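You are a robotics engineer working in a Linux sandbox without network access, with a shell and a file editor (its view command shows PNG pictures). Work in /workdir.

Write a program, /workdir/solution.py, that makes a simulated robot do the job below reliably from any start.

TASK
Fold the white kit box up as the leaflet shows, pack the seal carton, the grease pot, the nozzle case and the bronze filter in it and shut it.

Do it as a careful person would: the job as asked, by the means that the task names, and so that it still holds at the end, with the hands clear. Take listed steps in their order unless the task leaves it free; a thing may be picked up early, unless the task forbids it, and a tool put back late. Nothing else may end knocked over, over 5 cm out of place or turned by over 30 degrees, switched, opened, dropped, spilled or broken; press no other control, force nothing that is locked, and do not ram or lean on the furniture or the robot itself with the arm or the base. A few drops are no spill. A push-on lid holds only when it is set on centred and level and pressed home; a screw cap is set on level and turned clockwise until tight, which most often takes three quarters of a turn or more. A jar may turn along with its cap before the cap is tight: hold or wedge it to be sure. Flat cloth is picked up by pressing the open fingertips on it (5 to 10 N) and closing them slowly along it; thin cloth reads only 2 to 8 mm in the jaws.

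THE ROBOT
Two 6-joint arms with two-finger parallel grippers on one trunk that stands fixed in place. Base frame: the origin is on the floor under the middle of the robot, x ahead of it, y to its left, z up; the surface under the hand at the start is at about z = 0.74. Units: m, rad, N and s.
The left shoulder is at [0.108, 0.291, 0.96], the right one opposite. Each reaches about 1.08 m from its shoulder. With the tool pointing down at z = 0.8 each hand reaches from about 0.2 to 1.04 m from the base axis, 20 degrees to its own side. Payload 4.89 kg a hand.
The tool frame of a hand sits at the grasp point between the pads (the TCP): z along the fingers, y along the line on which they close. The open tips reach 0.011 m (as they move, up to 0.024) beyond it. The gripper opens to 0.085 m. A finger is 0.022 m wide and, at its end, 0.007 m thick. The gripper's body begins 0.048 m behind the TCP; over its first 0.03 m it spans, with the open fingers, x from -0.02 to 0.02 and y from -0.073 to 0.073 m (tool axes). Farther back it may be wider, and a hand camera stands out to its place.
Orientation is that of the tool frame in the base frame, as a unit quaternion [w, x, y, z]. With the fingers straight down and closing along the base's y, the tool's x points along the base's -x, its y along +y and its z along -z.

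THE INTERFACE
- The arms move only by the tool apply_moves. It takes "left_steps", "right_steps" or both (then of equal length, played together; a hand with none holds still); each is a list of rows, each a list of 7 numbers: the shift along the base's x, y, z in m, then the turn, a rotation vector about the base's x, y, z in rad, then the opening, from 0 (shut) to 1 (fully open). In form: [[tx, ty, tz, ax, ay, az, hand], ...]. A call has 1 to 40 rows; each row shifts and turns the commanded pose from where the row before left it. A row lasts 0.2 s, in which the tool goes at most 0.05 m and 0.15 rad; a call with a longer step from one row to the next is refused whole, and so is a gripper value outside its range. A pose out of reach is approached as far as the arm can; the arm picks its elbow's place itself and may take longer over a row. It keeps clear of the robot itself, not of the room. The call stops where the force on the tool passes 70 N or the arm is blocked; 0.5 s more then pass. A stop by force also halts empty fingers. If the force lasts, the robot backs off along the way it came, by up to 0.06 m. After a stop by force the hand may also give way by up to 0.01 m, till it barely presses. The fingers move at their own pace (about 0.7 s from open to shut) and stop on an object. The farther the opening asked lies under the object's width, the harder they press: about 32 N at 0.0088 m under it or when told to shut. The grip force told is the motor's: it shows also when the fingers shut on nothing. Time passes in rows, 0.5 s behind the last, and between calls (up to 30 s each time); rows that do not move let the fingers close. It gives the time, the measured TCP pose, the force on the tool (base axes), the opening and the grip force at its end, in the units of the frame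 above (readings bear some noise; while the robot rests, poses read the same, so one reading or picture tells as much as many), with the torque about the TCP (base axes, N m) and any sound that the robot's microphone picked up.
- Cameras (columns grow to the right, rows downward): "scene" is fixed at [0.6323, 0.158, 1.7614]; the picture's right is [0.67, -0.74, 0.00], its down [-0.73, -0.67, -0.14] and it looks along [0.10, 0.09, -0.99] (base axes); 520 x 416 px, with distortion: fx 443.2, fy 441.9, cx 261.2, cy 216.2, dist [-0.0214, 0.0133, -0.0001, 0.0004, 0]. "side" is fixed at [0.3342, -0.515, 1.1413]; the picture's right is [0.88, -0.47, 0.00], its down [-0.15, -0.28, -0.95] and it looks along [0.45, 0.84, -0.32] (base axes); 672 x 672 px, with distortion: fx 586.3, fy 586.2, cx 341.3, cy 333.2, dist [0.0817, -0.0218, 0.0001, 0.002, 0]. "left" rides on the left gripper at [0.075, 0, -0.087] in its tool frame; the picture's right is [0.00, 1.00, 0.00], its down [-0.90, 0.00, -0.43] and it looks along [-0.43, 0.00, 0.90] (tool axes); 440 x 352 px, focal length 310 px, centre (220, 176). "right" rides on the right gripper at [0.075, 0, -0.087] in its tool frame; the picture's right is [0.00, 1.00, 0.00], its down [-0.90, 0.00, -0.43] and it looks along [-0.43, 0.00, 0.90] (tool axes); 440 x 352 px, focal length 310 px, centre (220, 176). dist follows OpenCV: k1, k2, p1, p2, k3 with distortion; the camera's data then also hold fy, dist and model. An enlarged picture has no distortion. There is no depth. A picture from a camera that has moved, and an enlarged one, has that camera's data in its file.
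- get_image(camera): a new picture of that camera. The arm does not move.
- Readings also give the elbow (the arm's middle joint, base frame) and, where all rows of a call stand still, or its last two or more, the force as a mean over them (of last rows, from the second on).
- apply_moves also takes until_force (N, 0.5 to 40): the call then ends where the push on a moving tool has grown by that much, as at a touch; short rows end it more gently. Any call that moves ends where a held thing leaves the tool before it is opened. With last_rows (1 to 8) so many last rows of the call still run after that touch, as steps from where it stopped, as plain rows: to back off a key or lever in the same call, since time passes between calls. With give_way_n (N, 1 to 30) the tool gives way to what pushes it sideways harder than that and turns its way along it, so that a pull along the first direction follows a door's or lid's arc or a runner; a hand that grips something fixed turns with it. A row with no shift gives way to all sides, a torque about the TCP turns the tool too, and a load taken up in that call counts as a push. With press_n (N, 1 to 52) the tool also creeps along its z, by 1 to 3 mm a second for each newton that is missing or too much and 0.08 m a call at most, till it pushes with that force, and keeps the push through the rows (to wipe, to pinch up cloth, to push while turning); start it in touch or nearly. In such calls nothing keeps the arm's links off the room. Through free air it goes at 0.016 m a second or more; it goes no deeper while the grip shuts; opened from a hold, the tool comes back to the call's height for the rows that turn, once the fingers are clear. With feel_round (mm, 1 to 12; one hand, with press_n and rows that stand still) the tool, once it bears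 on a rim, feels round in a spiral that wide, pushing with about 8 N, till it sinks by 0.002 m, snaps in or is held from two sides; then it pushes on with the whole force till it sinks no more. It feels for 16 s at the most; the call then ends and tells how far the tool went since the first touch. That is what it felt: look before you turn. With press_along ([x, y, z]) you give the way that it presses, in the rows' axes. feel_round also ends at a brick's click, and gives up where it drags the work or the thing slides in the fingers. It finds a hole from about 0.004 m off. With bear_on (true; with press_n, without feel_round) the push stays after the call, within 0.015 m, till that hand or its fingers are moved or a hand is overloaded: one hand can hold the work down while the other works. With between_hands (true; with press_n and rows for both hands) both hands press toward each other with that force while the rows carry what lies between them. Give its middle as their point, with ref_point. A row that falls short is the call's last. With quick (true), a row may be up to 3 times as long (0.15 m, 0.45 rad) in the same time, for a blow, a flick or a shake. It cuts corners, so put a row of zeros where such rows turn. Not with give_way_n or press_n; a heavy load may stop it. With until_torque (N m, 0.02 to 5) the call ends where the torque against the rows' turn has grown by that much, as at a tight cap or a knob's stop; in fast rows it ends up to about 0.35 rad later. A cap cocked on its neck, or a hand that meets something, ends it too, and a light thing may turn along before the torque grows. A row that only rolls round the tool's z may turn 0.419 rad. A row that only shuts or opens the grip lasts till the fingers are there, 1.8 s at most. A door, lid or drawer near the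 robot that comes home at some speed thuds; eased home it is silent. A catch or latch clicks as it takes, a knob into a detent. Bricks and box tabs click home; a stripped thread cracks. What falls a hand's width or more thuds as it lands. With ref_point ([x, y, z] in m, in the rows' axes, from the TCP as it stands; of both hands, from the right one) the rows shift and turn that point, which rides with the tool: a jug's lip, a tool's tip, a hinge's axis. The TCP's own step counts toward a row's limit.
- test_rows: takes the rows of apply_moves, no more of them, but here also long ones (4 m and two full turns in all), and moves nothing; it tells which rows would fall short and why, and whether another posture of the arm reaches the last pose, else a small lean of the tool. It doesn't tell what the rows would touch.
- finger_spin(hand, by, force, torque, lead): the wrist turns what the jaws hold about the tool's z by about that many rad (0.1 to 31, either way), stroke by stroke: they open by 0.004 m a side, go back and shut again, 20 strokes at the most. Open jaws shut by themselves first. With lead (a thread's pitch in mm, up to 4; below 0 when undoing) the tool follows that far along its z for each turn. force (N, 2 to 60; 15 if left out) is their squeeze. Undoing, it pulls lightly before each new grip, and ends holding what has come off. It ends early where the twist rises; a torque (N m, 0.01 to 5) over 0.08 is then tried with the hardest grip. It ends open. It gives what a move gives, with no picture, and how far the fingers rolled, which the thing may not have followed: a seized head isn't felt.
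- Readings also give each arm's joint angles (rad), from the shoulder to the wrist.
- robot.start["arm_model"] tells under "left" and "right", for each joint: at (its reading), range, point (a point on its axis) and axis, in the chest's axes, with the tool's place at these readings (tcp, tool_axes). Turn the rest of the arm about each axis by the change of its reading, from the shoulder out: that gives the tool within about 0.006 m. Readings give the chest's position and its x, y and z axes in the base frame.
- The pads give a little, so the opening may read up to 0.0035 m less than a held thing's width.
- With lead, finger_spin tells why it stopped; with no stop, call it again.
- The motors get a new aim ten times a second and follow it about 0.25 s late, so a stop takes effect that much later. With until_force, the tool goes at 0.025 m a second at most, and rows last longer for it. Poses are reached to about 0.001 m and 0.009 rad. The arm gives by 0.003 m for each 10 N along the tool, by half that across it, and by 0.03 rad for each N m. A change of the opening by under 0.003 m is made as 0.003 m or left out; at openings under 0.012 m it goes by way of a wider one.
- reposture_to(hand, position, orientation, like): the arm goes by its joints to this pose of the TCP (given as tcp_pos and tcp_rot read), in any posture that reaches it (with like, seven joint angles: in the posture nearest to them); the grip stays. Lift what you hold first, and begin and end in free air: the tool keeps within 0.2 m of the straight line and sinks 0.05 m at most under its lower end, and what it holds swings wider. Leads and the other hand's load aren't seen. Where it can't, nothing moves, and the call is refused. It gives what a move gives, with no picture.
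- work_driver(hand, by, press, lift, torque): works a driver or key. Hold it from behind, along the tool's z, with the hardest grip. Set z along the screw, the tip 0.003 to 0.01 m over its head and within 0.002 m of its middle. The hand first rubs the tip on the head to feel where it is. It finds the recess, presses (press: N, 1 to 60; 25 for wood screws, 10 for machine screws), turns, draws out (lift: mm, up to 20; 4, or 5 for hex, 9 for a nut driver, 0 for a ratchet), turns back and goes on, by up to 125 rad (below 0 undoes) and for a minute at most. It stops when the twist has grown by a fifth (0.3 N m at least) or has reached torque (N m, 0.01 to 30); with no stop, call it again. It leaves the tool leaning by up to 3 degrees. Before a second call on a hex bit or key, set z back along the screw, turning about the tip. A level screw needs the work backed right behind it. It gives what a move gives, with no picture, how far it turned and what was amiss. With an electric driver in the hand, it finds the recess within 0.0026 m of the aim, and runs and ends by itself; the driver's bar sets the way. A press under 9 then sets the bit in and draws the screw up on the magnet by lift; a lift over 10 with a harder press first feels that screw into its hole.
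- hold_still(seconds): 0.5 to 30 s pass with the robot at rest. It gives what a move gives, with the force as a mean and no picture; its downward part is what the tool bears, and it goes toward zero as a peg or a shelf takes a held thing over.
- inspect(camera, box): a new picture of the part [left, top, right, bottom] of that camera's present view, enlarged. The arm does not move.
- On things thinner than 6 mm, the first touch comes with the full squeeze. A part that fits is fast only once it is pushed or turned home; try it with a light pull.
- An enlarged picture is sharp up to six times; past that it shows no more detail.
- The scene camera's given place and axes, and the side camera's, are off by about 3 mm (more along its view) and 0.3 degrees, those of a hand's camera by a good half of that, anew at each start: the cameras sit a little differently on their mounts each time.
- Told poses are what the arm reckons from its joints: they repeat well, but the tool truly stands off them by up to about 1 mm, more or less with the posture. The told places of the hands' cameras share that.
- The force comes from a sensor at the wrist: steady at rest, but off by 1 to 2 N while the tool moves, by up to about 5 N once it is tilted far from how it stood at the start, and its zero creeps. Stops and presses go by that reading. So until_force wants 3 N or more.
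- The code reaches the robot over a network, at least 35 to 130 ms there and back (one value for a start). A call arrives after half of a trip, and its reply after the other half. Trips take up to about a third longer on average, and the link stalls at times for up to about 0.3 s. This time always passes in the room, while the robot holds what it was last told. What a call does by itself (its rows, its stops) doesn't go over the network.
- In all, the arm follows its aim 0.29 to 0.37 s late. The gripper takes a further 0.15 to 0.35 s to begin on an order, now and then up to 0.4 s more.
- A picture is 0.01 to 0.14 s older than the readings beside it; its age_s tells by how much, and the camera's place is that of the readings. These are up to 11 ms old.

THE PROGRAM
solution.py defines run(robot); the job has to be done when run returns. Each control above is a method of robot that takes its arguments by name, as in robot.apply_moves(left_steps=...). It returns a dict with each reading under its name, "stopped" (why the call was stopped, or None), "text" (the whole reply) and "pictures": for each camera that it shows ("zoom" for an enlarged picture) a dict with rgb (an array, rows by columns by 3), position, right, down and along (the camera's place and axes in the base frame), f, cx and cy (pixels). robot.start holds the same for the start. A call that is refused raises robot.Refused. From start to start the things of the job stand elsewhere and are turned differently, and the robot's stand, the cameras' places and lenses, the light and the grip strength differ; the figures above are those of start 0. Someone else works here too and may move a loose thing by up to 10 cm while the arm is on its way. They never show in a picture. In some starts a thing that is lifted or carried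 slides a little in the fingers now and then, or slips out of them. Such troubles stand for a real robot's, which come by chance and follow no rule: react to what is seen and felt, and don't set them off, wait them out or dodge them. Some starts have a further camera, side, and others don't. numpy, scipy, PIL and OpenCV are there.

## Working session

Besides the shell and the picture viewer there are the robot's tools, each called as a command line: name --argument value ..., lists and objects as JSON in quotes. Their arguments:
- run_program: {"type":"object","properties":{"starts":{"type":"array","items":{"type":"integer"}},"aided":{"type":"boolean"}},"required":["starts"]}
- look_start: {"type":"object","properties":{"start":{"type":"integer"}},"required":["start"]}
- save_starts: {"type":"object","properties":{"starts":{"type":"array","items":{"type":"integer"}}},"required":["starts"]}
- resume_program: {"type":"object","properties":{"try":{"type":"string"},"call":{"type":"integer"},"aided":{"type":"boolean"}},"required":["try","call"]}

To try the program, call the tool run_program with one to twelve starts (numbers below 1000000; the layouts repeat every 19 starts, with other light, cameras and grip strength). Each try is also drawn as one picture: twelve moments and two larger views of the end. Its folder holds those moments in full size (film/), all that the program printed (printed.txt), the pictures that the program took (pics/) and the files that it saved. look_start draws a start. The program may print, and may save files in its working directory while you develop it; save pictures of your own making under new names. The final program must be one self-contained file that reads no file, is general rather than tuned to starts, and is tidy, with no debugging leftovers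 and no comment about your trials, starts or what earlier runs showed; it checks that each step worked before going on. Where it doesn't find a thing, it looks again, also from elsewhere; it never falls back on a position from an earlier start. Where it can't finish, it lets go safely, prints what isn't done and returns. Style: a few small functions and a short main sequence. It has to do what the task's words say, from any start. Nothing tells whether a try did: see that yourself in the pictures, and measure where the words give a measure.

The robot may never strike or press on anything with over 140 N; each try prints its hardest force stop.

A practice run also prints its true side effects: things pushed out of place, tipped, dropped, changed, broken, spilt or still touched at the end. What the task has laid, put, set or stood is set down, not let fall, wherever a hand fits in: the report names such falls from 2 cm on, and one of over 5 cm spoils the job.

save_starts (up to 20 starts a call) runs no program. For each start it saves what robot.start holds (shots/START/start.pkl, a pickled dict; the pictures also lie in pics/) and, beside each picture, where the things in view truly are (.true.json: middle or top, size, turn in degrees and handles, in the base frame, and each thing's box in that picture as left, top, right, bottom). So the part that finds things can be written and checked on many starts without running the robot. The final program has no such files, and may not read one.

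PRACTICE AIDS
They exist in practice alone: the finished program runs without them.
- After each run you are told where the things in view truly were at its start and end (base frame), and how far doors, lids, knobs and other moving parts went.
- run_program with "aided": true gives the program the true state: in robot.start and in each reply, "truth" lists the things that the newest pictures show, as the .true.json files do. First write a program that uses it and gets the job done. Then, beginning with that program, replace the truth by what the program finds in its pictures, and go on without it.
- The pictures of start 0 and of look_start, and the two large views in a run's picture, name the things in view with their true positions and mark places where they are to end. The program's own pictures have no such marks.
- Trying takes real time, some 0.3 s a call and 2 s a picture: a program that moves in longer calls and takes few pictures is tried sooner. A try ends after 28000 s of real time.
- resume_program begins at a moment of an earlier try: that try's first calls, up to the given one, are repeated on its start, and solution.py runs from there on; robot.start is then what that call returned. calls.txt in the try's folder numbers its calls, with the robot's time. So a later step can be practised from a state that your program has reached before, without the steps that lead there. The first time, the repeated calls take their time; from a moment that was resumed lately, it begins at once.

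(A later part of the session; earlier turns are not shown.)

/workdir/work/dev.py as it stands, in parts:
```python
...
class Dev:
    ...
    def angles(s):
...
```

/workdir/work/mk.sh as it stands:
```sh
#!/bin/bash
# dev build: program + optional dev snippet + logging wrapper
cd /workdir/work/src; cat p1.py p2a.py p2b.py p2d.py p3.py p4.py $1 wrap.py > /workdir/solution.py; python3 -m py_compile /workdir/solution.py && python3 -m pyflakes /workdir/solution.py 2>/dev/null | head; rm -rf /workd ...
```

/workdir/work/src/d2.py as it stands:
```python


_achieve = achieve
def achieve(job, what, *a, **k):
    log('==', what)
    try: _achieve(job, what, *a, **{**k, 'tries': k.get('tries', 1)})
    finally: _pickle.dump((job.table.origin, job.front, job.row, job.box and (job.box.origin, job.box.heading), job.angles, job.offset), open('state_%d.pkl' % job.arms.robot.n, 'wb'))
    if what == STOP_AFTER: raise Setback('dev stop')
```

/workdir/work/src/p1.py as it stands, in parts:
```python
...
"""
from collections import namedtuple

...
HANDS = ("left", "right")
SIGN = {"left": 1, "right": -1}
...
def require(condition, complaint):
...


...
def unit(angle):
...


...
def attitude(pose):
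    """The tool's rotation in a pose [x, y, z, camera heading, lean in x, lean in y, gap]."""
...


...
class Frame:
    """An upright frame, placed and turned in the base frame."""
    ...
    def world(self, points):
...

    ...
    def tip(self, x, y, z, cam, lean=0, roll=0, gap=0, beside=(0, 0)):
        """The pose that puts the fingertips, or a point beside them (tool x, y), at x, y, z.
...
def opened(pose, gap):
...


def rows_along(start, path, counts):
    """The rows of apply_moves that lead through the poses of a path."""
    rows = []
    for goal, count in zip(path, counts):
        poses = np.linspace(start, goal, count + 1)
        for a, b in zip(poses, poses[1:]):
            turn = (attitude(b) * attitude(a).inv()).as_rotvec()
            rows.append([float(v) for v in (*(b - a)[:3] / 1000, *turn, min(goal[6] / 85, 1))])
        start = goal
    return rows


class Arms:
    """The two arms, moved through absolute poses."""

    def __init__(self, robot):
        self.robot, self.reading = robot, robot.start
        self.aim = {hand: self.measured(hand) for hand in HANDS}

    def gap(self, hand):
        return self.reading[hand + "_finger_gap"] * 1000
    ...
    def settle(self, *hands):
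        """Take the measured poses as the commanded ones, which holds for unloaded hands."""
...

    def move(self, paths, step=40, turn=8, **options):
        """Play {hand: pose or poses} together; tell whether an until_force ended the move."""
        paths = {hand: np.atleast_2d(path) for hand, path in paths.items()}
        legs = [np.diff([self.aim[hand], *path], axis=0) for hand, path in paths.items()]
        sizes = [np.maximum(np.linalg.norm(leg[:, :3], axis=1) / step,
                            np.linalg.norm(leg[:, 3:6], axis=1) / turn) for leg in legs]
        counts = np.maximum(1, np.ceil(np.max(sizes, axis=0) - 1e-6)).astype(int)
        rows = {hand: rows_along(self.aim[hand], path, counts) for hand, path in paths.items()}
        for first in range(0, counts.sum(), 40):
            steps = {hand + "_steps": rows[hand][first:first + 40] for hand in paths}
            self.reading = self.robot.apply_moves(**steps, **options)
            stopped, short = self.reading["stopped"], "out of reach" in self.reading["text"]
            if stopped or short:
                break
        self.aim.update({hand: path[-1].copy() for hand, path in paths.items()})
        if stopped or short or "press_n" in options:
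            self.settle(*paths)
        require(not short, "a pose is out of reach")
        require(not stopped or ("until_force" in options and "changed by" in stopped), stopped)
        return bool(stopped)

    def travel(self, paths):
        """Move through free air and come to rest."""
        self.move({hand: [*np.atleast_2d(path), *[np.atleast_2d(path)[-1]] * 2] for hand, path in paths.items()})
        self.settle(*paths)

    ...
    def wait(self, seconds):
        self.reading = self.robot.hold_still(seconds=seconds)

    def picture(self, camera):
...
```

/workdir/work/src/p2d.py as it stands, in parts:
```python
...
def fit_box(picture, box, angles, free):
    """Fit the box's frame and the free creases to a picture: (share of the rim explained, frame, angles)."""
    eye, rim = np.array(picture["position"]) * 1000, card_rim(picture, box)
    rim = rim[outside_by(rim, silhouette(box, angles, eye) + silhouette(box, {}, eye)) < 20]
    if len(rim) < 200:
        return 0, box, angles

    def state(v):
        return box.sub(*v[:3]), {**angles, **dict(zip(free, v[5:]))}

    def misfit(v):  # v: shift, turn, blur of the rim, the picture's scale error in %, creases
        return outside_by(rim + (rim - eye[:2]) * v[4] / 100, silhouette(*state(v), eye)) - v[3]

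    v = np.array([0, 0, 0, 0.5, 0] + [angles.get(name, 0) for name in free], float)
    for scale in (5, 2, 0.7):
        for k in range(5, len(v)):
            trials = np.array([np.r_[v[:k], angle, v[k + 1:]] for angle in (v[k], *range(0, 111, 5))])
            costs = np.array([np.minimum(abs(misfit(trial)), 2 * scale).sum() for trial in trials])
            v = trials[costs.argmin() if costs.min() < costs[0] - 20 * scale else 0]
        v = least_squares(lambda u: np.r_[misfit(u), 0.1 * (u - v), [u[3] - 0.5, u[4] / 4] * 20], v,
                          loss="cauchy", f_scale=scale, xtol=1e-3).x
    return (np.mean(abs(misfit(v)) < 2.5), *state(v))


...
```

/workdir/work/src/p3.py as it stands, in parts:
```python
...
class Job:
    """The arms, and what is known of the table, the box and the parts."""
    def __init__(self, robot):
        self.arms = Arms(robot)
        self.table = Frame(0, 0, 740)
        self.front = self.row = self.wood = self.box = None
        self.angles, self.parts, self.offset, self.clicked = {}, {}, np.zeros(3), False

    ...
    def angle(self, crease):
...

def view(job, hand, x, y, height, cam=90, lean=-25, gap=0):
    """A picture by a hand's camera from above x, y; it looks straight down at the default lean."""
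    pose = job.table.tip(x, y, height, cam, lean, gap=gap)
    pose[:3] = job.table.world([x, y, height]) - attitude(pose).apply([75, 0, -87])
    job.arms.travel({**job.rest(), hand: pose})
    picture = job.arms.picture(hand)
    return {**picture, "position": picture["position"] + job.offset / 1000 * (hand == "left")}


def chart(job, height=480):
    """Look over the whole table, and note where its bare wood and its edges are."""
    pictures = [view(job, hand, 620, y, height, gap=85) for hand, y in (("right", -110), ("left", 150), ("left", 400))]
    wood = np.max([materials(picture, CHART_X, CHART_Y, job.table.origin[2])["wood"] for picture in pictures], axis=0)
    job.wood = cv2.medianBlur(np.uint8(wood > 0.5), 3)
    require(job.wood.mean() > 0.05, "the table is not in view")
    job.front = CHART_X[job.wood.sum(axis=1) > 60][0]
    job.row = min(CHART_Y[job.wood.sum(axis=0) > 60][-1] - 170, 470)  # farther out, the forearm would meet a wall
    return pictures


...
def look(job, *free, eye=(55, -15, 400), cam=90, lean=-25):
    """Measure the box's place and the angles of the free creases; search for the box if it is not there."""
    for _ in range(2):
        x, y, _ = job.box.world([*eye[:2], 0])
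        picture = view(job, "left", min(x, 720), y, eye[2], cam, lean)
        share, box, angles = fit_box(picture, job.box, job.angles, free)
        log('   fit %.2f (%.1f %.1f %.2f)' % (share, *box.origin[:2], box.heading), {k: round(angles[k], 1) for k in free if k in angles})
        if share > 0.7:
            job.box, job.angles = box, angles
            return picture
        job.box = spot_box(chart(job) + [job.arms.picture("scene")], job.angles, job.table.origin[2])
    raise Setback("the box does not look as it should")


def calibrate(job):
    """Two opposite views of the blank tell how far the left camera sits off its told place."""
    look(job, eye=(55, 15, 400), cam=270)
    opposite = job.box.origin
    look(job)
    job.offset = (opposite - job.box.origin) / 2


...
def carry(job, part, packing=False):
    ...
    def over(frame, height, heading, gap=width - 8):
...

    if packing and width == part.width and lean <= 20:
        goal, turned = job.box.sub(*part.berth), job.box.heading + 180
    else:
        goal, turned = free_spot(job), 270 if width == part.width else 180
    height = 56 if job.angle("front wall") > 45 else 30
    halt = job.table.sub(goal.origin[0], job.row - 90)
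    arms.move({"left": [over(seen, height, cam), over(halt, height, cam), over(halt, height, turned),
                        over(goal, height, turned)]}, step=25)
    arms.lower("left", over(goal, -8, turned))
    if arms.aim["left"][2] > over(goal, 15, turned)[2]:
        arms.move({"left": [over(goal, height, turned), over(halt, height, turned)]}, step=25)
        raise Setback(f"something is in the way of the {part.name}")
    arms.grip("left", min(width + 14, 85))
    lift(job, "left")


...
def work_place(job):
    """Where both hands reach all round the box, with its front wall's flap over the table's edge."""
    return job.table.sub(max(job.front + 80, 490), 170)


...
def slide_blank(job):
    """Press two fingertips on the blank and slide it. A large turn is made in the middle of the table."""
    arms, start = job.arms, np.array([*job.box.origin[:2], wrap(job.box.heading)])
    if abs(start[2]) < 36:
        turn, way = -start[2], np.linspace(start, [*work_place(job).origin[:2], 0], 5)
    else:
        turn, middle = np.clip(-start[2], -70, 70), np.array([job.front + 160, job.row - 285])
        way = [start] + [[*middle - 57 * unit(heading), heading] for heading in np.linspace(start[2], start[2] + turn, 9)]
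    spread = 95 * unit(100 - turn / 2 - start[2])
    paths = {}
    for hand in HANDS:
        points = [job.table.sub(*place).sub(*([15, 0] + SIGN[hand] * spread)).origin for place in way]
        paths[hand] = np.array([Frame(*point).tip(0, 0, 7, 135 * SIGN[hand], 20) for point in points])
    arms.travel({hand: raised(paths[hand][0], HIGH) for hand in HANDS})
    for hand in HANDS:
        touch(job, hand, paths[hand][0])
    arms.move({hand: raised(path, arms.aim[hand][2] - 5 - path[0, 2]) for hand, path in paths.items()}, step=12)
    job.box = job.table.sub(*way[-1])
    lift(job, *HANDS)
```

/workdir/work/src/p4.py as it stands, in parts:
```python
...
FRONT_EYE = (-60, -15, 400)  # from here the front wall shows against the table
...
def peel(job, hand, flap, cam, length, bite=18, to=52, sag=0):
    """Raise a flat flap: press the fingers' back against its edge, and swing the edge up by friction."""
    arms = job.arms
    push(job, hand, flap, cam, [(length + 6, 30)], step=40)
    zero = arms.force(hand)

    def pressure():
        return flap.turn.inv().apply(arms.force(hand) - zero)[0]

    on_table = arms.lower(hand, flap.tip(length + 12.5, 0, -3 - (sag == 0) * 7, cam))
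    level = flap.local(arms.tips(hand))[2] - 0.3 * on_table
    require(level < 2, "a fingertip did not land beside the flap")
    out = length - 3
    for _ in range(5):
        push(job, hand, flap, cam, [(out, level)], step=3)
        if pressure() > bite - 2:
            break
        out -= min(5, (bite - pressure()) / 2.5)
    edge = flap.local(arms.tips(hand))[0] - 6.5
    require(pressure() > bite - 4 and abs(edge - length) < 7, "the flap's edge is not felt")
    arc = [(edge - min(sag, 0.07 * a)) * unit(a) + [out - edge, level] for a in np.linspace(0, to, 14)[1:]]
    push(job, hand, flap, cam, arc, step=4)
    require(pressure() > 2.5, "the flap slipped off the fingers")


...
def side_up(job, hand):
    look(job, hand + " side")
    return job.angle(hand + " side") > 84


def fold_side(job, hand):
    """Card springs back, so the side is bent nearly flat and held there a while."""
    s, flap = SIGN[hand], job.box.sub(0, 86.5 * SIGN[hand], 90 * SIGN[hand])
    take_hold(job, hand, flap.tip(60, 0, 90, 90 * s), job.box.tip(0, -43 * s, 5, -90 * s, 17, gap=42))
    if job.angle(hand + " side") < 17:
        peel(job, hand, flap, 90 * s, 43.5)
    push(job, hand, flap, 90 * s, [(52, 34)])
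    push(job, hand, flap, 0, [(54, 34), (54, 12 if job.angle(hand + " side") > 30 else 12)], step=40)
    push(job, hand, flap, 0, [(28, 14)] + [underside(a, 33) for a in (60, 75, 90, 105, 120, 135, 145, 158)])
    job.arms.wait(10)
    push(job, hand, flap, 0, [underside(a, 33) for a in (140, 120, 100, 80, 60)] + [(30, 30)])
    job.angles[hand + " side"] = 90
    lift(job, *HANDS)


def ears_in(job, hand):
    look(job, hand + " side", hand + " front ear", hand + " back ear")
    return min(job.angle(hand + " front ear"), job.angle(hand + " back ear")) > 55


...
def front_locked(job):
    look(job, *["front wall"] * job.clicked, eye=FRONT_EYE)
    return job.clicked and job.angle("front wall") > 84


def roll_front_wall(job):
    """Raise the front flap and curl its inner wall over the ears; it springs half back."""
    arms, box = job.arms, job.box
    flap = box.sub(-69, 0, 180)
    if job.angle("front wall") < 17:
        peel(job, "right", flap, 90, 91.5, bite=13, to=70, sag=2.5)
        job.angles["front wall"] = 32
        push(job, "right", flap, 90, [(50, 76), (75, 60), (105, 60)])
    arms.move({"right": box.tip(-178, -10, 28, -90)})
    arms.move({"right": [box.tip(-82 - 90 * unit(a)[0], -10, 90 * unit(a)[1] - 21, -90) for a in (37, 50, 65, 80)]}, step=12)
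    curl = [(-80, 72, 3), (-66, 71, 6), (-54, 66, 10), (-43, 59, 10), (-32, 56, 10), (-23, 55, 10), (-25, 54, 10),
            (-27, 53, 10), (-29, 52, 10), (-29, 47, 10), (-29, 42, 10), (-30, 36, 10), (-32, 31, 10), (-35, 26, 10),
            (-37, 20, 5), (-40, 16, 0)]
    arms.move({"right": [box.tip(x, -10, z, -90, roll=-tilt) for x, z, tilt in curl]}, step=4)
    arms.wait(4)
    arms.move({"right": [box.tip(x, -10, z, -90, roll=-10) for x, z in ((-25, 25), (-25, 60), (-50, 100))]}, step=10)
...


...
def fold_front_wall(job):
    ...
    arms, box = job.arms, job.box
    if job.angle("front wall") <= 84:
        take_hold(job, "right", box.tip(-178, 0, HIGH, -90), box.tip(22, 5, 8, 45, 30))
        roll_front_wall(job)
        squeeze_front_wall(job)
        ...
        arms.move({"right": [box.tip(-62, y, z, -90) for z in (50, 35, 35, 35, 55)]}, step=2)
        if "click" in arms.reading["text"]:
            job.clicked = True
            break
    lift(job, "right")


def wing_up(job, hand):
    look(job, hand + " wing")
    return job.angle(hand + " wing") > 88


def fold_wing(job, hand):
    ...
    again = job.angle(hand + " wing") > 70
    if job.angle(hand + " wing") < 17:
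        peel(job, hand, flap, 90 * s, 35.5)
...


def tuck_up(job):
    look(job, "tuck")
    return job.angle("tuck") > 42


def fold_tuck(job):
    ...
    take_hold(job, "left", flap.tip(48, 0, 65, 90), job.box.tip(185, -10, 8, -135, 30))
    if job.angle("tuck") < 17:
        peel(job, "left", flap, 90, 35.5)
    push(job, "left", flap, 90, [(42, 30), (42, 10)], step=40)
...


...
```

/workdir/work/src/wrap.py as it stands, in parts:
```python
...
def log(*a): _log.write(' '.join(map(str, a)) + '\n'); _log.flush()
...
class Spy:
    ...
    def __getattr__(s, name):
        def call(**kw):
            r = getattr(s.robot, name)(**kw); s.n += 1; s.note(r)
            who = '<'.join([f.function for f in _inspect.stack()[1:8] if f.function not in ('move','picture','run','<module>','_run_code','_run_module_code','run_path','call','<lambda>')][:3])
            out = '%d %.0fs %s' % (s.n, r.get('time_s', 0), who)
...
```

View /workdir/work/a.png

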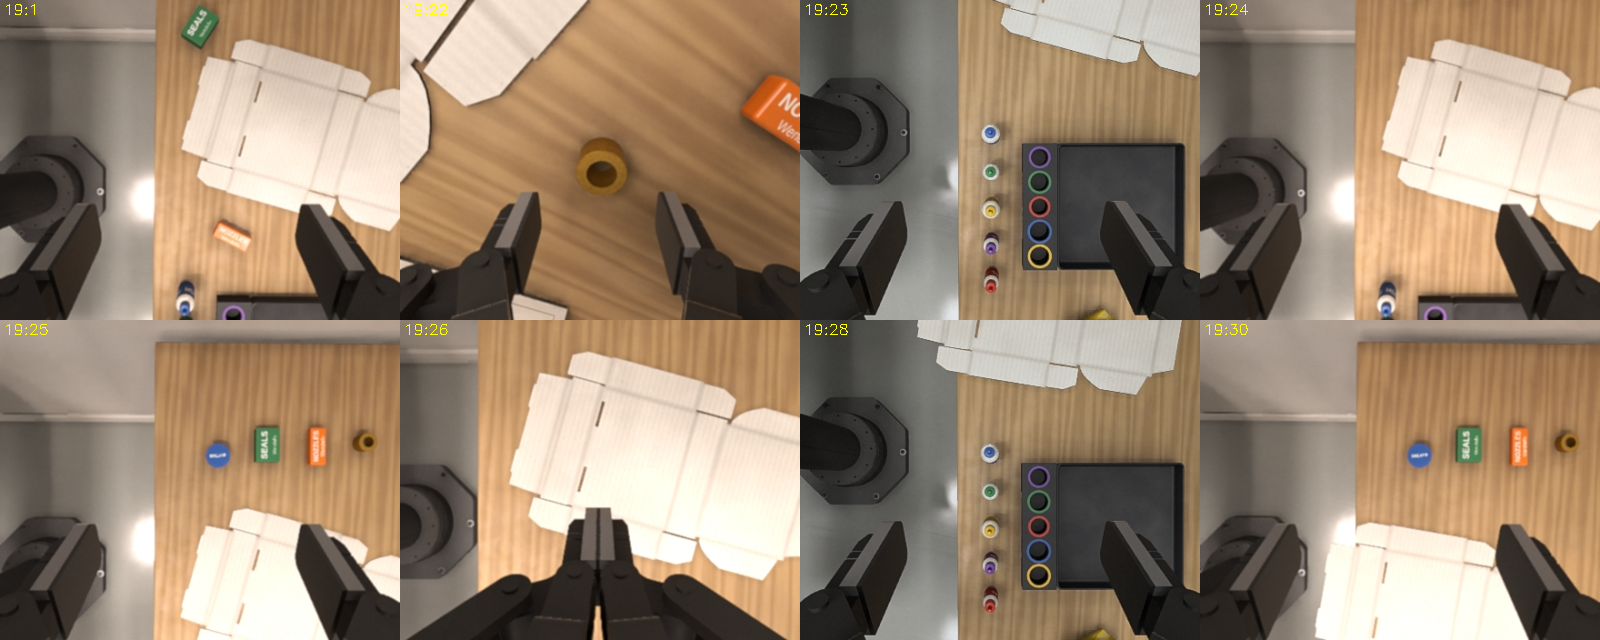

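```bash
cd /workdir/work/src; python3 - <<'E'
import re
def sub(f,a,b):
    s=open(f).read(); assert s.count(a)==1,(f,a,s.count(a)); open(f,'w').write(s.replace(a,b))
s=open('p1.py').read()
i=s.index('def rows_along'); j=s.index('class Arms')
s=s[:i]+'''def rows_through(poses):
    """The rows of apply_moves that lead from each pose to the next."""
    return [[*map(float, (*(b - a)[:3] / 1000, *(attitude(b) * attitude(a).inv()).as_rotvec(), min(b[6] / 85, 1)))]
            for a, b in zip(poses, poses[1:])]


'''+s[j:]
i=s.index('    def move(self'); j=s.index('    def travel')
s=s[:i]+'''    def call(self, name, **arguments):
        self.reading = getattr(self.robot, name)(**arguments)
        self.clicks += self.reading["text"].count("click")

    def split(self, paths, step, turn):
        """Cut the hands' paths into rows of at most step mm and turn degrees."""
        paths = {hand: np.vstack([self.aim[hand], path]) for hand, path in paths.items()}
        legs = np.diff(list(paths.values()), axis=1)
        sizes = np.maximum(np.linalg.norm(legs[..., :3], axis=2) / step, np.linalg.norm(legs[..., 3:6], axis=2) / turn)
        counts = np.maximum(1, np.ceil(sizes.max(axis=0) - 1e-6)).astype(int)
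        return {hand: [opened(pose, b[6]) for a, b, count in zip(path, path[1:], counts)
                       for pose in np.linspace(a, b, count + 1)[1:]] for hand, path in paths.items()}

    def move(self, paths, step=40, turn=8, laden=False, **options):
        """Play {hand: pose or poses} together; tell whether an until_force ended the move."""
        poses = self.split(paths, step, turn)
        self.call("apply_moves", **options,
                  **{hand + "_steps": rows_through([self.aim[hand], *poses[hand][:40]]) for hand in poses})
        stopped, short, played = self.reading["stopped"], "out of reach" in self.reading["text"], 40
        self.aim.update({hand: poses[hand][:40][-1] for hand in poses})
        if stopped or short or "press_n" in options:
            self.settle(*poses)
        if stopped and "left the tool" in stopped and not laden:  # fingers that only pressed on the card have left it
            stopped, played = None, int(re.search(r"row (\\d+)", stopped)[1]) - 1
        require(not short, "a pose is out of reach")
        require(not stopped or ("until_force" in options and "changed by" in stopped), stopped)
        rest = {hand: path[played:] for hand, path in poses.items() if path[played:]}
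        return bool(stopped) or (bool(rest) and self.move(rest, step, turn, laden, **options))

'''+s[j:]
s=s.replace('self.robot, self.reading = robot, robot.start','self.robot, self.reading, self.clicks = robot, robot.start, 0')
s=s.replace('self.reading = self.robot.hold_still(seconds=seconds)','self.call("hold_still", seconds=seconds)')
s=s.replace('from collections import namedtuple','import re\nfrom collections import namedtuple')
open('p1.py','w').write(s)

sub('p2d.py','''        v = least_squares(lambda u: np.r_[misfit(u), 0.1 * (u - v), [u[3] - 0.5, u[4] / 4] * 20], v,
                          loss="cauchy", f_scale=scale, xtol=1e-3).x
''','''        v = least_squares(lambda u: np.r_[misfit(u), 0.1 * (u - v), [u[3] - 0.5, u[4] / 4] * 20], v,
                          loss="cauchy", f_scale=scale, xtol=1e-3).x
        v[5:] = np.clip(v[5:], 0, 110)
''')
sub('p3.py','''    return {**picture, "position": picture["position"] + job.offset / 1000 * (hand == "left")}''',
'''    offset = Frame(0, 0, 0, cam - 90).world(job.offset) if hand == "left" else 0
    return {**picture, "position": picture["position"] + offset / 1000}''')
sub('p3.py','def view(job, hand, x, y, height, cam=90, lean=-25, gap=0):','def view(job, hand, x, y, height, cam=90, lean=-25):')
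sub('p3.py','cam, lean, gap=gap)\n    pose[:3]','cam, lean, gap=85)\n    pose[:3]')
sub('p3.py','y, height, gap=85)','y, height)')
sub('p3.py','view(job, "left", min(x, 720), y, eye[2], cam, lean)','view(job, "left", min(x, 720 + 120 * unit(cam)[0]), y, eye[2], cam, lean)')
sub('p3.py','''def calibrate(job):''','''def look_across(job, hand, x, *free):
    """Look at the flaps on one hand's side from the other side, so that they show against the table."""
    look(job, *free, eye=(x, -50 * SIGN[hand], 380), cam=180 - 90 * SIGN[hand])


def calibrate(job):''')
sub('p3.py','self.angles, self.parts, self.offset, self.clicked = {}, {}, np.zeros(3), False','self.angles, self.parts, self.offset = {}, {}, np.zeros(3)')
sub('p3.py','over(goal, height, turned)]}, step=25)','over(goal, height, turned)]}, step=25, laden=True)')
sub('p3.py','max(job.front + 80, 490)','max(job.front + 86, 490)')
sub('p3.py','''        points = [job.table.sub(*place).sub(*([15, 0] + SIGN[hand] * spread)).origin for place in way]
        paths[hand] = np.array([Frame(*point).tip(0, 0, 7, 135 * SIGN[hand], 20) for point in points])''',
'''        spots = [job.table.sub(*place).sub(*([15, 0] + SIGN[hand] * spread), -start[2] - turn / 2) for place in way]
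        paths[hand] = np.array([spot.tip(0, 0, 7, 135 * SIGN[hand], 20) for spot in spots])''')
sub('p4.py','''    require(pressure() > bite - 4 and abs(edge - length) < 7, "the flap's edge is not felt")
''','''    if edge < length - 7:  # the flap was off the table already, and has been pushed up
        return
    require(pressure() > bite - 4 and edge < length + 7, "the flap's edge is not felt")
''')
sub('p4.py','-3 - (sag == 0) * 7','-3 if sag else -10')
sub('p4.py','''    look(job, hand + " side")''','''    look_across(job, hand, 40, hand + " side")''')
sub('p4.py','if job.angle(hand + " side") < 17:','if job.angle(hand + " side") < 55:')
sub('p4.py','(54, 12 if job.angle(hand + " side") > 30 else 12)','(54, 12)')
sub('p4.py','''    look(job, hand + " side", hand + " front ear", hand + " back ear")''','''    look_across(job, hand, -90, hand + " side", hand + " front ear", hand + " back ear")''')
sub('p4.py','''    look(job, *["front wall"] * job.clicked, eye=FRONT_EYE)
    return job.clicked and job.angle("front wall") > 84''','''    look(job, "front wall", eye=FRONT_EYE)
    return job.arms.clicks > 0 and job.angle("front wall") > 84''')
sub('p4.py','''    if job.angle("front wall") <= 84:
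        take_hold''','''    if job.angle("front wall") <= 84 or job.angle("inner wall") < 90:
        arms.clicks = 0
        take_hold''')
sub('p4.py','''        if "click" in arms.reading["text"]:
            job.clicked = True
            break''','''        if arms.clicks:
            break''')
sub('p4.py','''    if job.angle("front wall") < 17:
        peel(job, "right", flap, 90, 91.5, bite=13, to=70, sag=2.5)
        job.angles["front wall"] = 32
''','''    if "inner wall" not in job.angles:
        peel(job, "right", flap, 90, 91.5, bite=13, to=70, sag=2.5)
        job.angles.update({"front wall": 32, "inner wall": 0})
''')
sub('p4.py','''    look(job, hand + " wing")''','''    look_across(job, hand, 110, hand + " wing")''')
sub('p4.py','if job.angle(hand + " wing") < 17:','if job.angle(hand + " wing") < 55:')
sub('p4.py','''    look(job, "tuck")''','''    look(job, "tuck", eye=(220, 0, 330), cam=315)''')
sub('p4.py','''    if job.angle("tuck") < 17:
        peel(job, "left", flap, 90, 35.5)''','''    peel(job, "left", flap, 90, 35.5)''')
sub('wrap.py',"'move','picture',","'move','picture','call',")
sub('wrap.py',"stack()[1:8]","stack()[1:10]")
sub('p3.py',"{k: round(angles[k], 1) for k in free if k in angles})","{k: round(float(angles[k]), 1) for k in free if k in angles})")
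E
cat > res.py <<'E'
def restore(robot, st):
    job = Job(robot)
    o, job.front, job.row, b, job.angles, job.offset = st
    job.table = Frame(*o); job.box = Frame(*b[0], b[1]); job.offset = np.array(job.offset)
    for h in HANDS:
        if job.arms.aim[h][6] < 3: job.arms.aim[h][6] = 0
    return job
E
(cat d2.py; echo 'STOP_AFTER = ""') > d.py; ../mk.sh d.py; grep -n "heard" /workdir/runs/04*/*.txt | head -3 | cut -c1-250
```

```text
(no output)
```

run_program --starts '[22,26,32]' --aided true

```text
start 22: the program ran to its end; ended at 502 s after 215 calls; force stops 1, the hardest at 72 N; side effects: none; picture: runs/053_start22/film.png
truly, at the start (base frame, m): white kit box middle [0.559, 0.115, 0.741], turned -75.0 degrees; seal carton middle [0.511, 0.366, 0.749], turned 91.0 degrees; white kit box inside top [0.561, 0.116, 0.743], turned -75.0 degrees; grease pot middle [0.409, 0.296, 0.75], turned -128.0 degrees; nozzle case middle [0.596, -0.065, 0.749], turned -88.0 degrees; bronze filter middle [0.529, -0.059, 0.751], turned 28.0 degrees; black caddy middle [0.585, -0.24, 0.753], turned 0.0 degrees; white kit box right side middle [0.587, 0.011, 0.741], turned to 0.0 degrees (shut 90.0, open 0.0); blue flush bottle middle [0.403, -0.124, 0.782], turned 22.0 degrees; green primer bottle middle [0.403, -0.182, 0.777], turned 22.0 degrees; white kit box right back ear middle [0.674, 0.034, 0.741], turned to 0.0 degrees (shut 90.0, open 0.0); white kit box right front ear middle [0.497, -0.012, 0.741], turned to -0.0 degrees (shut 90.0, open 0.0); yellow oil bottle middle [0.403, -0.24, 0.779], turned 22.0 degrees; white kit box right lid wing middle [0.757, 0.066, 0.741], turned to 0.0 degrees (shut 90.0, open 0.0); white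 kit box left side middle [0.532, 0.22, 0.741], turned to 0.0 degrees (shut 90.0, open 0.0); white kit box left back ear middle [0.62, 0.243, 0.741], turned to 0.0 degrees (shut 90.0, open 0.0)
truly, at the end (base frame, m): white kit box middle [0.512, 0.171, 0.741], turned -89.0 degrees; seal carton middle [0.394, 0.406, 0.749], turned 90.0 degrees; white kit box inside top [0.514, 0.171, 0.743], turned -89.0 degrees; grease pot middle [0.477, 0.406, 0.75], turned -53.0 degrees; nozzle case middle [0.633, 0.407, 0.749], turned -90.0 degrees; bronze filter middle [0.557, 0.409, 0.751], turned 89.0 degrees; yellow oil bottle middle [0.403, -0.24, 0.779], turned 22.0 degrees; green primer bottle middle [0.403, -0.182, 0.777], turned 22.0 degrees; purple threadlocker bottle middle [0.403, -0.298, 0.775], turned 22.0 degrees; blue flush bottle middle [0.403, -0.124, 0.782], turned 22.0 degrees; white kit box left front ear middle [0.42, 0.27, 0.761], turned to -25.0 degrees (shut 90.0, open 0.0); white kit box left side middle [0.51, 0.261, 0.763], turned to 80.5 degrees (shut 90.0, open 0.0); black caddy middle [0.585, -0.24, 0.753], turned 0.0 degrees; red sealant bottle middle [0.403, -0.356, 0.775], turned 22.0 degrees; white kit box inner wall middle [0.427, 0.169, 0.793], turned to 1.4 degrees (shut 90.0, open 0.0); white kit box left back ear middle [0.578, 0.238, 0.767], turned to 86.7 degrees (shut 90.0, open 0.0)
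truly, parts that move: white kit box right side turns from 90 (shut) to 0 (open) degrees: 0 at the start, 0 to 149.1 on the way, 78.9 at the end; white kit box right back ear turns from 90 (shut) to 0 (open) degrees: 0 at the start, -38.9 to 169.6 on the way, 87.2 at the end; white kit box right front ear turns from 90 (shut) to 0 (open) degrees: -0 at the start, -38.9 to 0.2 on the way, -19.3 at the end; white kit box right lid wing turns from 90 (shut) to 0 (open) degrees: 0 at the start, 0 to 0 on the way, 0 at the end; white kit box left side turns from 90 (shut) to 0 (open) degrees: 0 at the start, -0.1 to 151.4 on the way, 80.5 at the end; white kit box left back ear turns from 90 (shut) to 0 (open) degrees: 0 at the start, -48 to 169.1 on the way, 86.7 at the end; white kit box left front ear turns from 90 (shut) to 0 (open) degrees: -0 at the start, -48.1 to 0.6 on the way, -25 at the end; white kit box front wall turns from 90 (shut) to 0 (open) degrees: -0 at the start, -0 to 77.5 on the way, 42.2 at the end
Trouble (set the parts aside): the grease pot is not where it was.
Trouble (lock the front wall): stopped in row 3 (right hand): the force on the tool passed its limit at 72 N (the readings are from after the stop); the commanded pose is now the measured one.
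Not done: lock the front wall, and all that follows it.

start 26: the program ran to its end; ended at 369 s after 150 calls; force stops 0; side effects: none; picture: runs/053_start26/film.png
truly, at the start (base frame, m): white kit box middle [0.647, 0.076, 0.741], turned -101.0 degrees; seal carton middle [0.645, 0.393, 0.749], turned -2.0 degrees; white kit box inside top [0.649, 0.076, 0.743], turned -101.0 degrees; grease pot middle [0.7, 0.288, 0.75], turned 132.0 degrees; nozzle case middle [0.506, -0.065, 0.749], turned -21.0 degrees; bronze filter middle [0.76, -0.071, 0.753], turned 65.0 degrees; blue flush bottle middle [0.503, -0.124, 0.782], turned 22.0 degrees; green primer bottle middle [0.503, -0.182, 0.777], turned 22.0 degrees; yellow oil bottle middle [0.503, -0.24, 0.779], turned 22.0 degrees; white kit box left front ear middle [0.577, 0.2, 0.741], turned to 0.0 degrees (shut 90.0, open 0.0); white kit box right front ear middle [0.535, -0.012, 0.741], turned to -0.0 degrees (shut 90.0, open 0.0); white kit box right side middle [0.626, -0.03, 0.741], turned to 0.0 degrees (shut 90.0, open 0.0); purple threadlocker bottle middle [0.503, -0.298, 0.775], turned 22.0 degrees; black caddy middle [0.685, -0.24, 0.753], turned 0.0 degrees; white kit box left side middle [0.668, 0.182, 0.741], turned to 0.0 degrees (shut 90.0, open 0.0); white kit box right back ear middle [0.714, -0.048, 0.742], turned to 0.0 degrees (shut 90.0, open 0.0)
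truly, at the end (base frame, m): white kit box middle [0.535, 0.169, 0.741], turned -90.0 degrees; seal carton middle [0.645, 0.393, 0.749], turned -2.0 degrees; white kit box inside top [0.536, 0.169, 0.743], turned -90.0 degrees; grease pot middle [0.493, 0.411, 0.75], turned 178.0 degrees; nozzle case middle [0.734, 0.412, 0.749], turned -90.0 degrees; bronze filter middle [0.815, 0.414, 0.751], turned 113.0 degrees; yellow oil bottle middle [0.503, -0.24, 0.779], turned 22.0 degrees; green primer bottle middle [0.503, -0.182, 0.777], turned 22.0 degrees; purple threadlocker bottle middle [0.503, -0.298, 0.775], turned 22.0 degrees; blue flush bottle middle [0.503, -0.124, 0.782], turned 22.0 degrees; white kit box left front ear middle [0.444, 0.266, 0.763], turned to -20.0 degrees (shut 90.0, open 0.0); white kit box left side middle [0.535, 0.256, 0.763], turned to 88.6 degrees (shut 90.0, open 0.0); red sealant bottle middle [0.503, -0.356, 0.775], turned 22.0 degrees; white kit box left back ear middle [0.624, 0.264, 0.763], turned to -20.0 degrees (shut 90.0, open 0.0); black caddy middle [0.685, -0.24, 0.753], turned 0.0 degrees; white kit box front wall middle [0.444, 0.169, 0.742], turned to 0.1 degrees (shut 90.0, open 0.0)
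truly, parts that move: white kit box left front ear turns from 90 (shut) to 0 (open) degrees: 0 at the start, -40.9 to 0.4 on the way, -20 at the end; white kit box right front ear turns from 90 (shut) to 0 (open) degrees: -0 at the start, -44.3 to 167 on the way, 86.2 at the end; white kit box right side turns from 90 (shut) to 0 (open) degrees: 0 at the start, 0 to 150.4 on the way, 89.7 at the end; white kit box left side turns from 90 (shut) to 0 (open) degrees: 0 at the start, -0.1 to 149.5 on the way, 88.6 at the end; white kit box right back ear turns from 90 (shut) to 0 (open) degrees: 0 at the start, -44.3 to 168.9 on the way, 87 at the end; white kit box inner wall turns from 90 (shut) to 0 (open) degrees: 0 at the start, 0 to 0 on the way, -0 at the end; white kit box wall top turns from 90 (shut) to 0 (open) degrees: 0 at the start, 0 to 0 on the way, -0 at the end; white kit box front wall turns from 90 (shut) to 0 (open) degrees: -0 at the start, -0 to 0.2 on the way, 0.1 at the end
Not done: fold the right ears in, and all that follows it.

start 32: the program ran to its end; ended at 409 s after 183 calls; force stops 0; side effects: none; picture: runs/053_start32/film.png
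truly, at the start (base frame, m): white kit box middle [0.837, 0.146, 0.742], turned 71.0 degrees; seal carton middle [0.692, 0.394, 0.749], turned 32.0 degrees; white kit box inside top [0.835, 0.147, 0.743], turned 71.0 degrees; grease pot middle [0.901, 0.353, 0.75], turned 134.0 degrees; nozzle case middle [0.683, -0.038, 0.749], turned 120.0 degrees; bronze filter middle [0.792, -0.012, 0.751], turned 145.0 degrees; blue flush bottle middle [0.603, -0.124, 0.782], turned 22.0 degrees; green primer bottle middle [0.603, -0.182, 0.777], turned 22.0 degrees; yellow oil bottle middle [0.603, -0.24, 0.779], turned 22.0 degrees; purple threadlocker bottle middle [0.603, -0.298, 0.775], turned 22.0 degrees; white kit box left lid wing middle [0.636, 0.112, 0.741], turned to 0.0 degrees (shut 90.0, open 0.0); white kit box left back ear middle [0.717, 0.074, 0.742], turned to 0.0 degrees (shut 90.0, open 0.0); black caddy middle [0.785, -0.24, 0.753], turned 0.0 degrees; white kit box lid flap middle [0.594, 0.23, 0.741], turned to 0.0 degrees (shut 90.0, open 0.0); red sealant bottle middle [0.603, -0.356, 0.775], turned 22.0 degrees; white kit box left side middle [0.802, 0.044, 0.742], turned to -0.0 degrees (shut 90.0, open 0.0)
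truly, at the end (base frame, m): white kit box middle [0.635, 0.172, 0.742], turned -89.0 degrees; seal carton middle [0.692, 0.394, 0.749], turned 32.0 degrees; white kit box inside top [0.637, 0.172, 0.743], turned -89.0 degrees; grease pot middle [0.596, 0.405, 0.75], turned 179.0 degrees; nozzle case middle [0.869, 0.406, 0.749], turned 90.0 degrees; bronze filter middle [0.786, 0.407, 0.751], turned -170.0 degrees; yellow oil bottle middle [0.603, -0.24, 0.779], turned 22.0 degrees; green primer bottle middle [0.603, -0.182, 0.777], turned 22.0 degrees; white kit box left front ear middle [0.54, 0.279, 0.742], turned to 0.2 degrees (shut 90.0, open 0.0); purple threadlocker bottle middle [0.603, -0.298, 0.775], turned 22.0 degrees; blue flush bottle middle [0.603, -0.124, 0.782], turned 22.0 degrees; red sealant bottle middle [0.603, -0.356, 0.775], turned 22.0 degrees; white kit box inner wall middle [0.495, 0.17, 0.742], turned to 0.0 degrees (shut 90.0, open 0.0); white kit box left side middle [0.633, 0.28, 0.742], turned to 1.0 degrees (shut 90.0, open 0.0); white kit box wall top middle [0.519, 0.17, 0.742], turned to 0.2 degrees (shut 90.0, open 0.0); white kit box front wall middle [0.544, 0.171, 0.742], turned to 0.1 degrees (shut 90.0, open 0.0)
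truly, parts that move: white kit box left lid wing turns from 90 (shut) to 0 (open) degrees: 0 at the start, 0 to 0.9 on the way, 0.9 at the end; white kit box left back ear turns from 90 (shut) to 0 (open) degrees: 0 at the start, 0 to 1.4 on the way, 1.3 at the end; white kit box lid flap turns from 90 (shut) to 0 (open) degrees: 0 at the start, 0 to 0.1 on the way, 0.1 at the end; white kit box left side turns from 90 (shut) to 0 (open) degrees: -0 at the start, -0.1 to 1 on the way, 1 at the end; white kit box right lid wing turns from 90 (shut) to 0 (open) degrees: 0 at the start, 0 to 0.4 on the way, 0.4 at the end; white kit box lid turns from 90 (shut) to 0 (open) degrees: 0 at the start, 0 to 0.3 on the way, -0 at the end; white kit box right back ear turns from 90 (shut) to 0 (open) degrees: 0 at the start, -27.9 to 0.7 on the way, -13.1 at the end; white kit box back wall turns from 90 (shut) to 0 (open) degrees: -0 at the start, -0.1 to 0.1 on the way, 0 at the end
Trouble (fold the left side up): the flap slipped off the fingers.
Not done: fold the left side up, and all that follows it.
```

```bash
cd /workdir; cat > work/lg <<'E'
#!/bin/bash
# lg RUN [from-pattern] [n lines]
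f=$(ls -d /workdir/runs/$1*)/log.txt
cut -c1-${W:-190} $f | grep -v "travel<view\|PIC" | awk -v p="$2" 'index($0,p){on=1} on' | head -${3:-60}
E
chmod +x work/lg; work/lg 053_start22 "== fold the right side" 200 | grep -v "touch<hold\|lower<touch\|travel<take"
```

```text
== fold the right side up
   fit 0.98 (495.3 167.4 0.85) {'right side': 0.0}
110 248s hold_down<take_hold<fold_side L(2 43 5.0)F(-2 -1 30)g44 | 
111 249s push<peel<fold_side R(-0 -143 29.4)F(-1 0 -0)g0 | 
112 251s lower<peel<fold_side R(-0 -143 -0.3)F(-0 0 0)g0 |  STOP:touch
113 252s push<peel<fold_side R(1 -135 -0.2)F(0 -4 2)g0 | 
114 254s push<peel<fold_side R(1 -134 -0.3)F(-2 -14 4)g0 | 
115 254s push<peel<fold_side R(1 -133 -0.6)F(-0 -18 5)g0 | 
116 258s push<peel<fold_side R(1 -116 33.6)F(-2 -12 9)g0 | RS=53 box=(495,169,1,t0)
117 259s push<fold_side<achieve R(-0 -146 33.5)F(-0 -0 0)g0 | RS=23
118 263s push<fold_side<achieve R(-0 -152 12.1)F(-0 0 1)g0 | 
119 266s push<fold_side<achieve R(-0 -71 21.9)F(-3 -11 16)g0 | RS=143 RBE=-16 RFE=-16 box=(496,170,1,t0)
120 276s wait<fold_side<achieve | RS=149 RBE=-39 RFE=-39
121 279s push<fold_side<achieve R(-1 -129 30.2)F(-1 1 -0)g0 | RS=88 RBE=-19 RFE=-19
122 280s travel<lift<fold_side L(-1 40 90.2)F(1 1 -2)g41 R(-0 -130 105.2)F(-1 1 -0)g0 |  STOP:stopped in row 3 (left hand): the held thing left the tool; the commanded pose is now the measur
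123 282s travel<lift<fold_side L(0 41 119.9)F(1 0 -1)g41 R(-2 -130 119.5)F(-1 0 0)g0 | 
   fit 0.87 (495.6 169.8 1.01) {'right side': 90.1}
== fold the left side up
   fit 1.00 (495.7 169.8 0.89) {'left side': 0.0}
131 304s hold_down<take_hold<fold_side R(0 -43 5.2)F(-2 -3 30)g43 | 
132 305s push<peel<fold_side L(-1 142 29.9)F(1 -1 0)g0 | 
133 308s lower<peel<fold_side L(-1 142 -0.4)F(0 -0 0)g0 |  STOP:touch
134 309s push<peel<fold_side L(0 135 -0.5)F(1 4 2)g0 | 
135 310s push<peel<fold_side L(1 134 -0.5)F(1 16 2)g0 | 
136 313s push<peel<fold_side L(1 116 34.1)F(1 10 7)g0 | LS=54
137 315s push<fold_side<achieve L(0 144 33.5)F(1 -1 0)g0 | LS=23
138 318s push<fold_side<achieve L(-0 150 11.5)F(0 -1 0)g0 | 
139 321s push<fold_side<achieve L(-0 72 21.4)F(-2 11 16)g0 | LS=144 LBE=-18 LFE=-18 box=(496,168,1,t0)
140 332s wait<fold_side<achieve | LS=151 LBE=-48 LFE=-48 box=(497,168,1,t0)
141 335s push<fold_side<achieve L(-2 127 30.0)F(0 -1 0)g0 | LS=90 LBE=-24 LFE=-24 box=(497,169,1,t0)
142 336s travel<lift<fold_side L(-1 128 105.1)F(0 -1 -0)g0 R(-1 -42 87.7)F(0 -0 -1)g41 |  STOP:stopped in row 3 (right hand): the held thing left the tool; the commanded pose is now the meas
143 337s travel<lift<fold_side L(-1 128 119.6)F(1 -0 0)g0 R(-1 -42 120.0)F(1 1 -1)g41 | 
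   fit 0.85 (495.2 167.7 0.67) {'left side': 90.3}
== fold the right ears in
   fit 0.78 (494.5 169.1 0.66) {'right side': 89.6, 'right front ear': 81.4, 'right back ear': 0.0}
151 360s hold_down<take_hold<fold_ears L(-1 44 4.9)F(-3 -1 30)g44 | 
152 362s fold_ears<achieve<achieve R(90 -135 11.2)F(-0 0 0)g0 | 
153 365s fold_ears<achieve<achieve R(30 -68 12.1)F(-0 1 0)g0 | RS=84 RBE=170
154 367s fold_ears<achieve<achieve R(95 -62 65.6)F(-0 1 -0)g0 | RS=83 RBE=87
155 368s fold_ears<achieve<achieve R(-4 -118 25.0)F(-0 1 0)g0 | 
156 371s fold_ears<achieve<achieve R(-4 -118 24.9)F(-0 1 0)g0 | RS=88
157 372s travel<lift<fold_ears L(-2 44 90.2)F(1 1 -2)g41 R(-3 -118 104.3)F(-0 0 0)g0 |  STOP:stopped in row 3 (left hand): the held thing left the tool; the commanded pose is now the measure
158 373s travel<lift<fold_ears L(-2 43 119.7)F(-0 0 -1)g41 R(-4 -118 120.3)F(-0 0 0)g0 | 
   fit 0.83 (494.4 169.3 0.68) {'right side': 90.3, 'right front ear': 80.8, 'right back ear': 86.0}
== fold the left ears in
   fit 0.79 (494.7 168.4 0.54) {'left side': 90.2, 'left front ear': 83.5, 'left back ear': 0.0}
166 396s hold_down<take_hold<fold_ears R(-1 -43 4.6)F(-3 -2 28)g45 | 
167 398s fold_ears<achieve<achieve L(92 133 11.6)F(0 -0 1)g0 | 
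168 402s fold_ears<achieve<achieve L(30 67 12.4)F(1 -1 0)g0 | LS=84 LBE=169
169 404s fold_ears<achieve<achieve L(96 59 65.1)F(1 -0 0)g0 | LBE=87
170 406s fold_ears<achieve<achieve L(-1 117 25.0)F(0 -0 1)g0 | 
171 408s fold_ears<achieve<achieve L(-1 117 24.6)F(1 -0 0)g0 | LS=90
172 409s travel<lift<fold_ears L(-0 118 112.4)F(0 -0 -0)g0 R(-2 -43 96.3)F(1 1 -1)g41 |  STOP:stopped in row 3 (right hand): the held thing left the tool; the commanded pose is now the measu
173 411s travel<lift<fold_ears L(-2 117 120.6)F(0 -0 -0)g0 R(-2 -43 119.3)F(0 0 -1)g41 | 
   fit 0.83 (496.4 168.7 0.59) {'left side': 91.0, 'left front ear': 82.3, 'left back ear': 86.0}
== lock the front wall
   fit 0.85 (496.4 168.5 0.60) {'front wall': 0.0}
181 427s hold_down<take_hold<fold_front_wall L(22 3 7.4)F(-5 -1 29)g0 | 
182 428s push<peel<roll_front_wall R(-174 0 30.2)F(0 1 1)g0 | 
183 430s lower<peel<roll_front_wall R(-174 0 -2.5)F(-1 1 0)g0 | 
184 432s push<peel<roll_front_wall R(-166 0 -2.0)F(-1 1 0)g0 | 
185 433s push<peel<roll_front_wall R(-166 1 -2.2)F(-10 1 2)g0 | box=(498,169,1,t0)
186 434s push<peel<roll_front_wall R(-166 0 -2.2)F(-11 1 2)g0 | box=(499,169,1,t0)
187 442s push<peel<roll_front_wall R(-104 -0 79.1)F(-3 1 2)g0 | RS=84 RFE=-25 LS=88 LFE=-28 FW=54 WT=23 IW=12
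188 445s push<roll_front_wall<fold_front_wall R(-183 0 60.8)F(-0 1 0)g0 | RS=83 RFE=-19 LS=87 LFE=-25 FW=23 WT=8 IW=1
189 446s roll_front_wall<fold_front_wall<achieve R(-181 -11 28.6)F(-1 1 1)g0 | 
190 448s roll_front_wall<fold_front_wall<achieve R(-101 -11 68.2)F(-3 0 2)g0 | RFE=-24 LFE=-28 FW=55 WT=34 IW=10
191 456s roll_front_wall<fold_front_wall<achieve R(-45 -11 16.9)F(0 1 3)g0 | RS=79 RFE=-23 LS=81 LFE=-25 FW=60 WT=140 IW=9 box=(500,169,1,t0)
192 461s wait<roll_front_wall<fold_front_wall | WT=141
193 464s roll_front_wall<fold_front_wall<achieve R(-55 -12 100.9)F(-0 0 0)g0 | RFE=-19 FW=42 WT=82 IW=1
194 466s squeeze_front_wall<fold_front_wall<achieve R(-80 -12 45.1)F(-0 1 0)g68 | 
195 468s squeeze_front_wall<fold_front_wall<achieve R(-64 -11 51.3)F(-6 -0 6)g69 | RFE=-20 FW=51
196 470s squeeze_front_wall<fold_front_wall<achieve R(-54 -12 54.1)F(-9 -2 9)g57 | RFE=-27 LS=80 LFE=-32 FW=78 WT=83
197 471s squeeze_front_wall<fold_front_wall<achieve R(-60 -11 51.7)F(-9 -2 12)g41 | RS=78 FW=76
198 472s squeeze_front_wall<fold_front_wall<achieve R(-60 -11 47.4)F(-11 -2 15)g41 | FW=75 WT=92
199 474s squeeze_front_wall<fold_front_wall<achieve R(-60 -11 45.1)F(-12 -2 26)g41 | RS=79 FW=74 WT=99
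200 476s squeeze_front_wall<fold_front_wall<achieve R(-62 -11 42.6)F(-17 -7 41)g40 | LFE=-31 FW=72 WT=106 IW=2
201 478s squeeze_front_wall<fold_front_wall<achieve R(-66 -11 39.5)F(-26 -9 55)g39 | RS=80 LFE=-28 FW=66 WT=116 box=(500,170,1,t0)
202 479s squeeze_front_wall<fold_front_wall<achieve R(-74 -11 37.3)F(-2 -2 6)g31 | RS=79 RFE=-24 LFE=-26 FW=61 WT=122 IW=4 box=(505,170,1,t0) STOP:stopped in row 3 (right hand): the force on
PRINT Trouble (lock the front wall): stopped in row 3 (right hand): the force on the tool passed its limit at 72 N (the readings are from after the stop); the commanded pose is now the measu
203 480s travel<lift<let_go L(11 3 118.9)F(1 1 -1)g0 R(-79 -12 118.0)F(-0 1 0)g33 | RFE=-19 LFE=-25 FW=42 WT=82 IW=1 box=(512,171,1,t0)
   fit 0.64 (513.4 169.3 1.19) {'front wall': 45.5}
   fit 0.71 (508.5 169.9 1.22) {'front wall': 57.0}
PRINT Not done: lock the front wall, and all that follows it.
215 502s travel<_run_module_as_main L(-59 190 220.1)F(0 -0 0)g0 R(-69 -389 219.4)F(0 1 1)g0 | 
```

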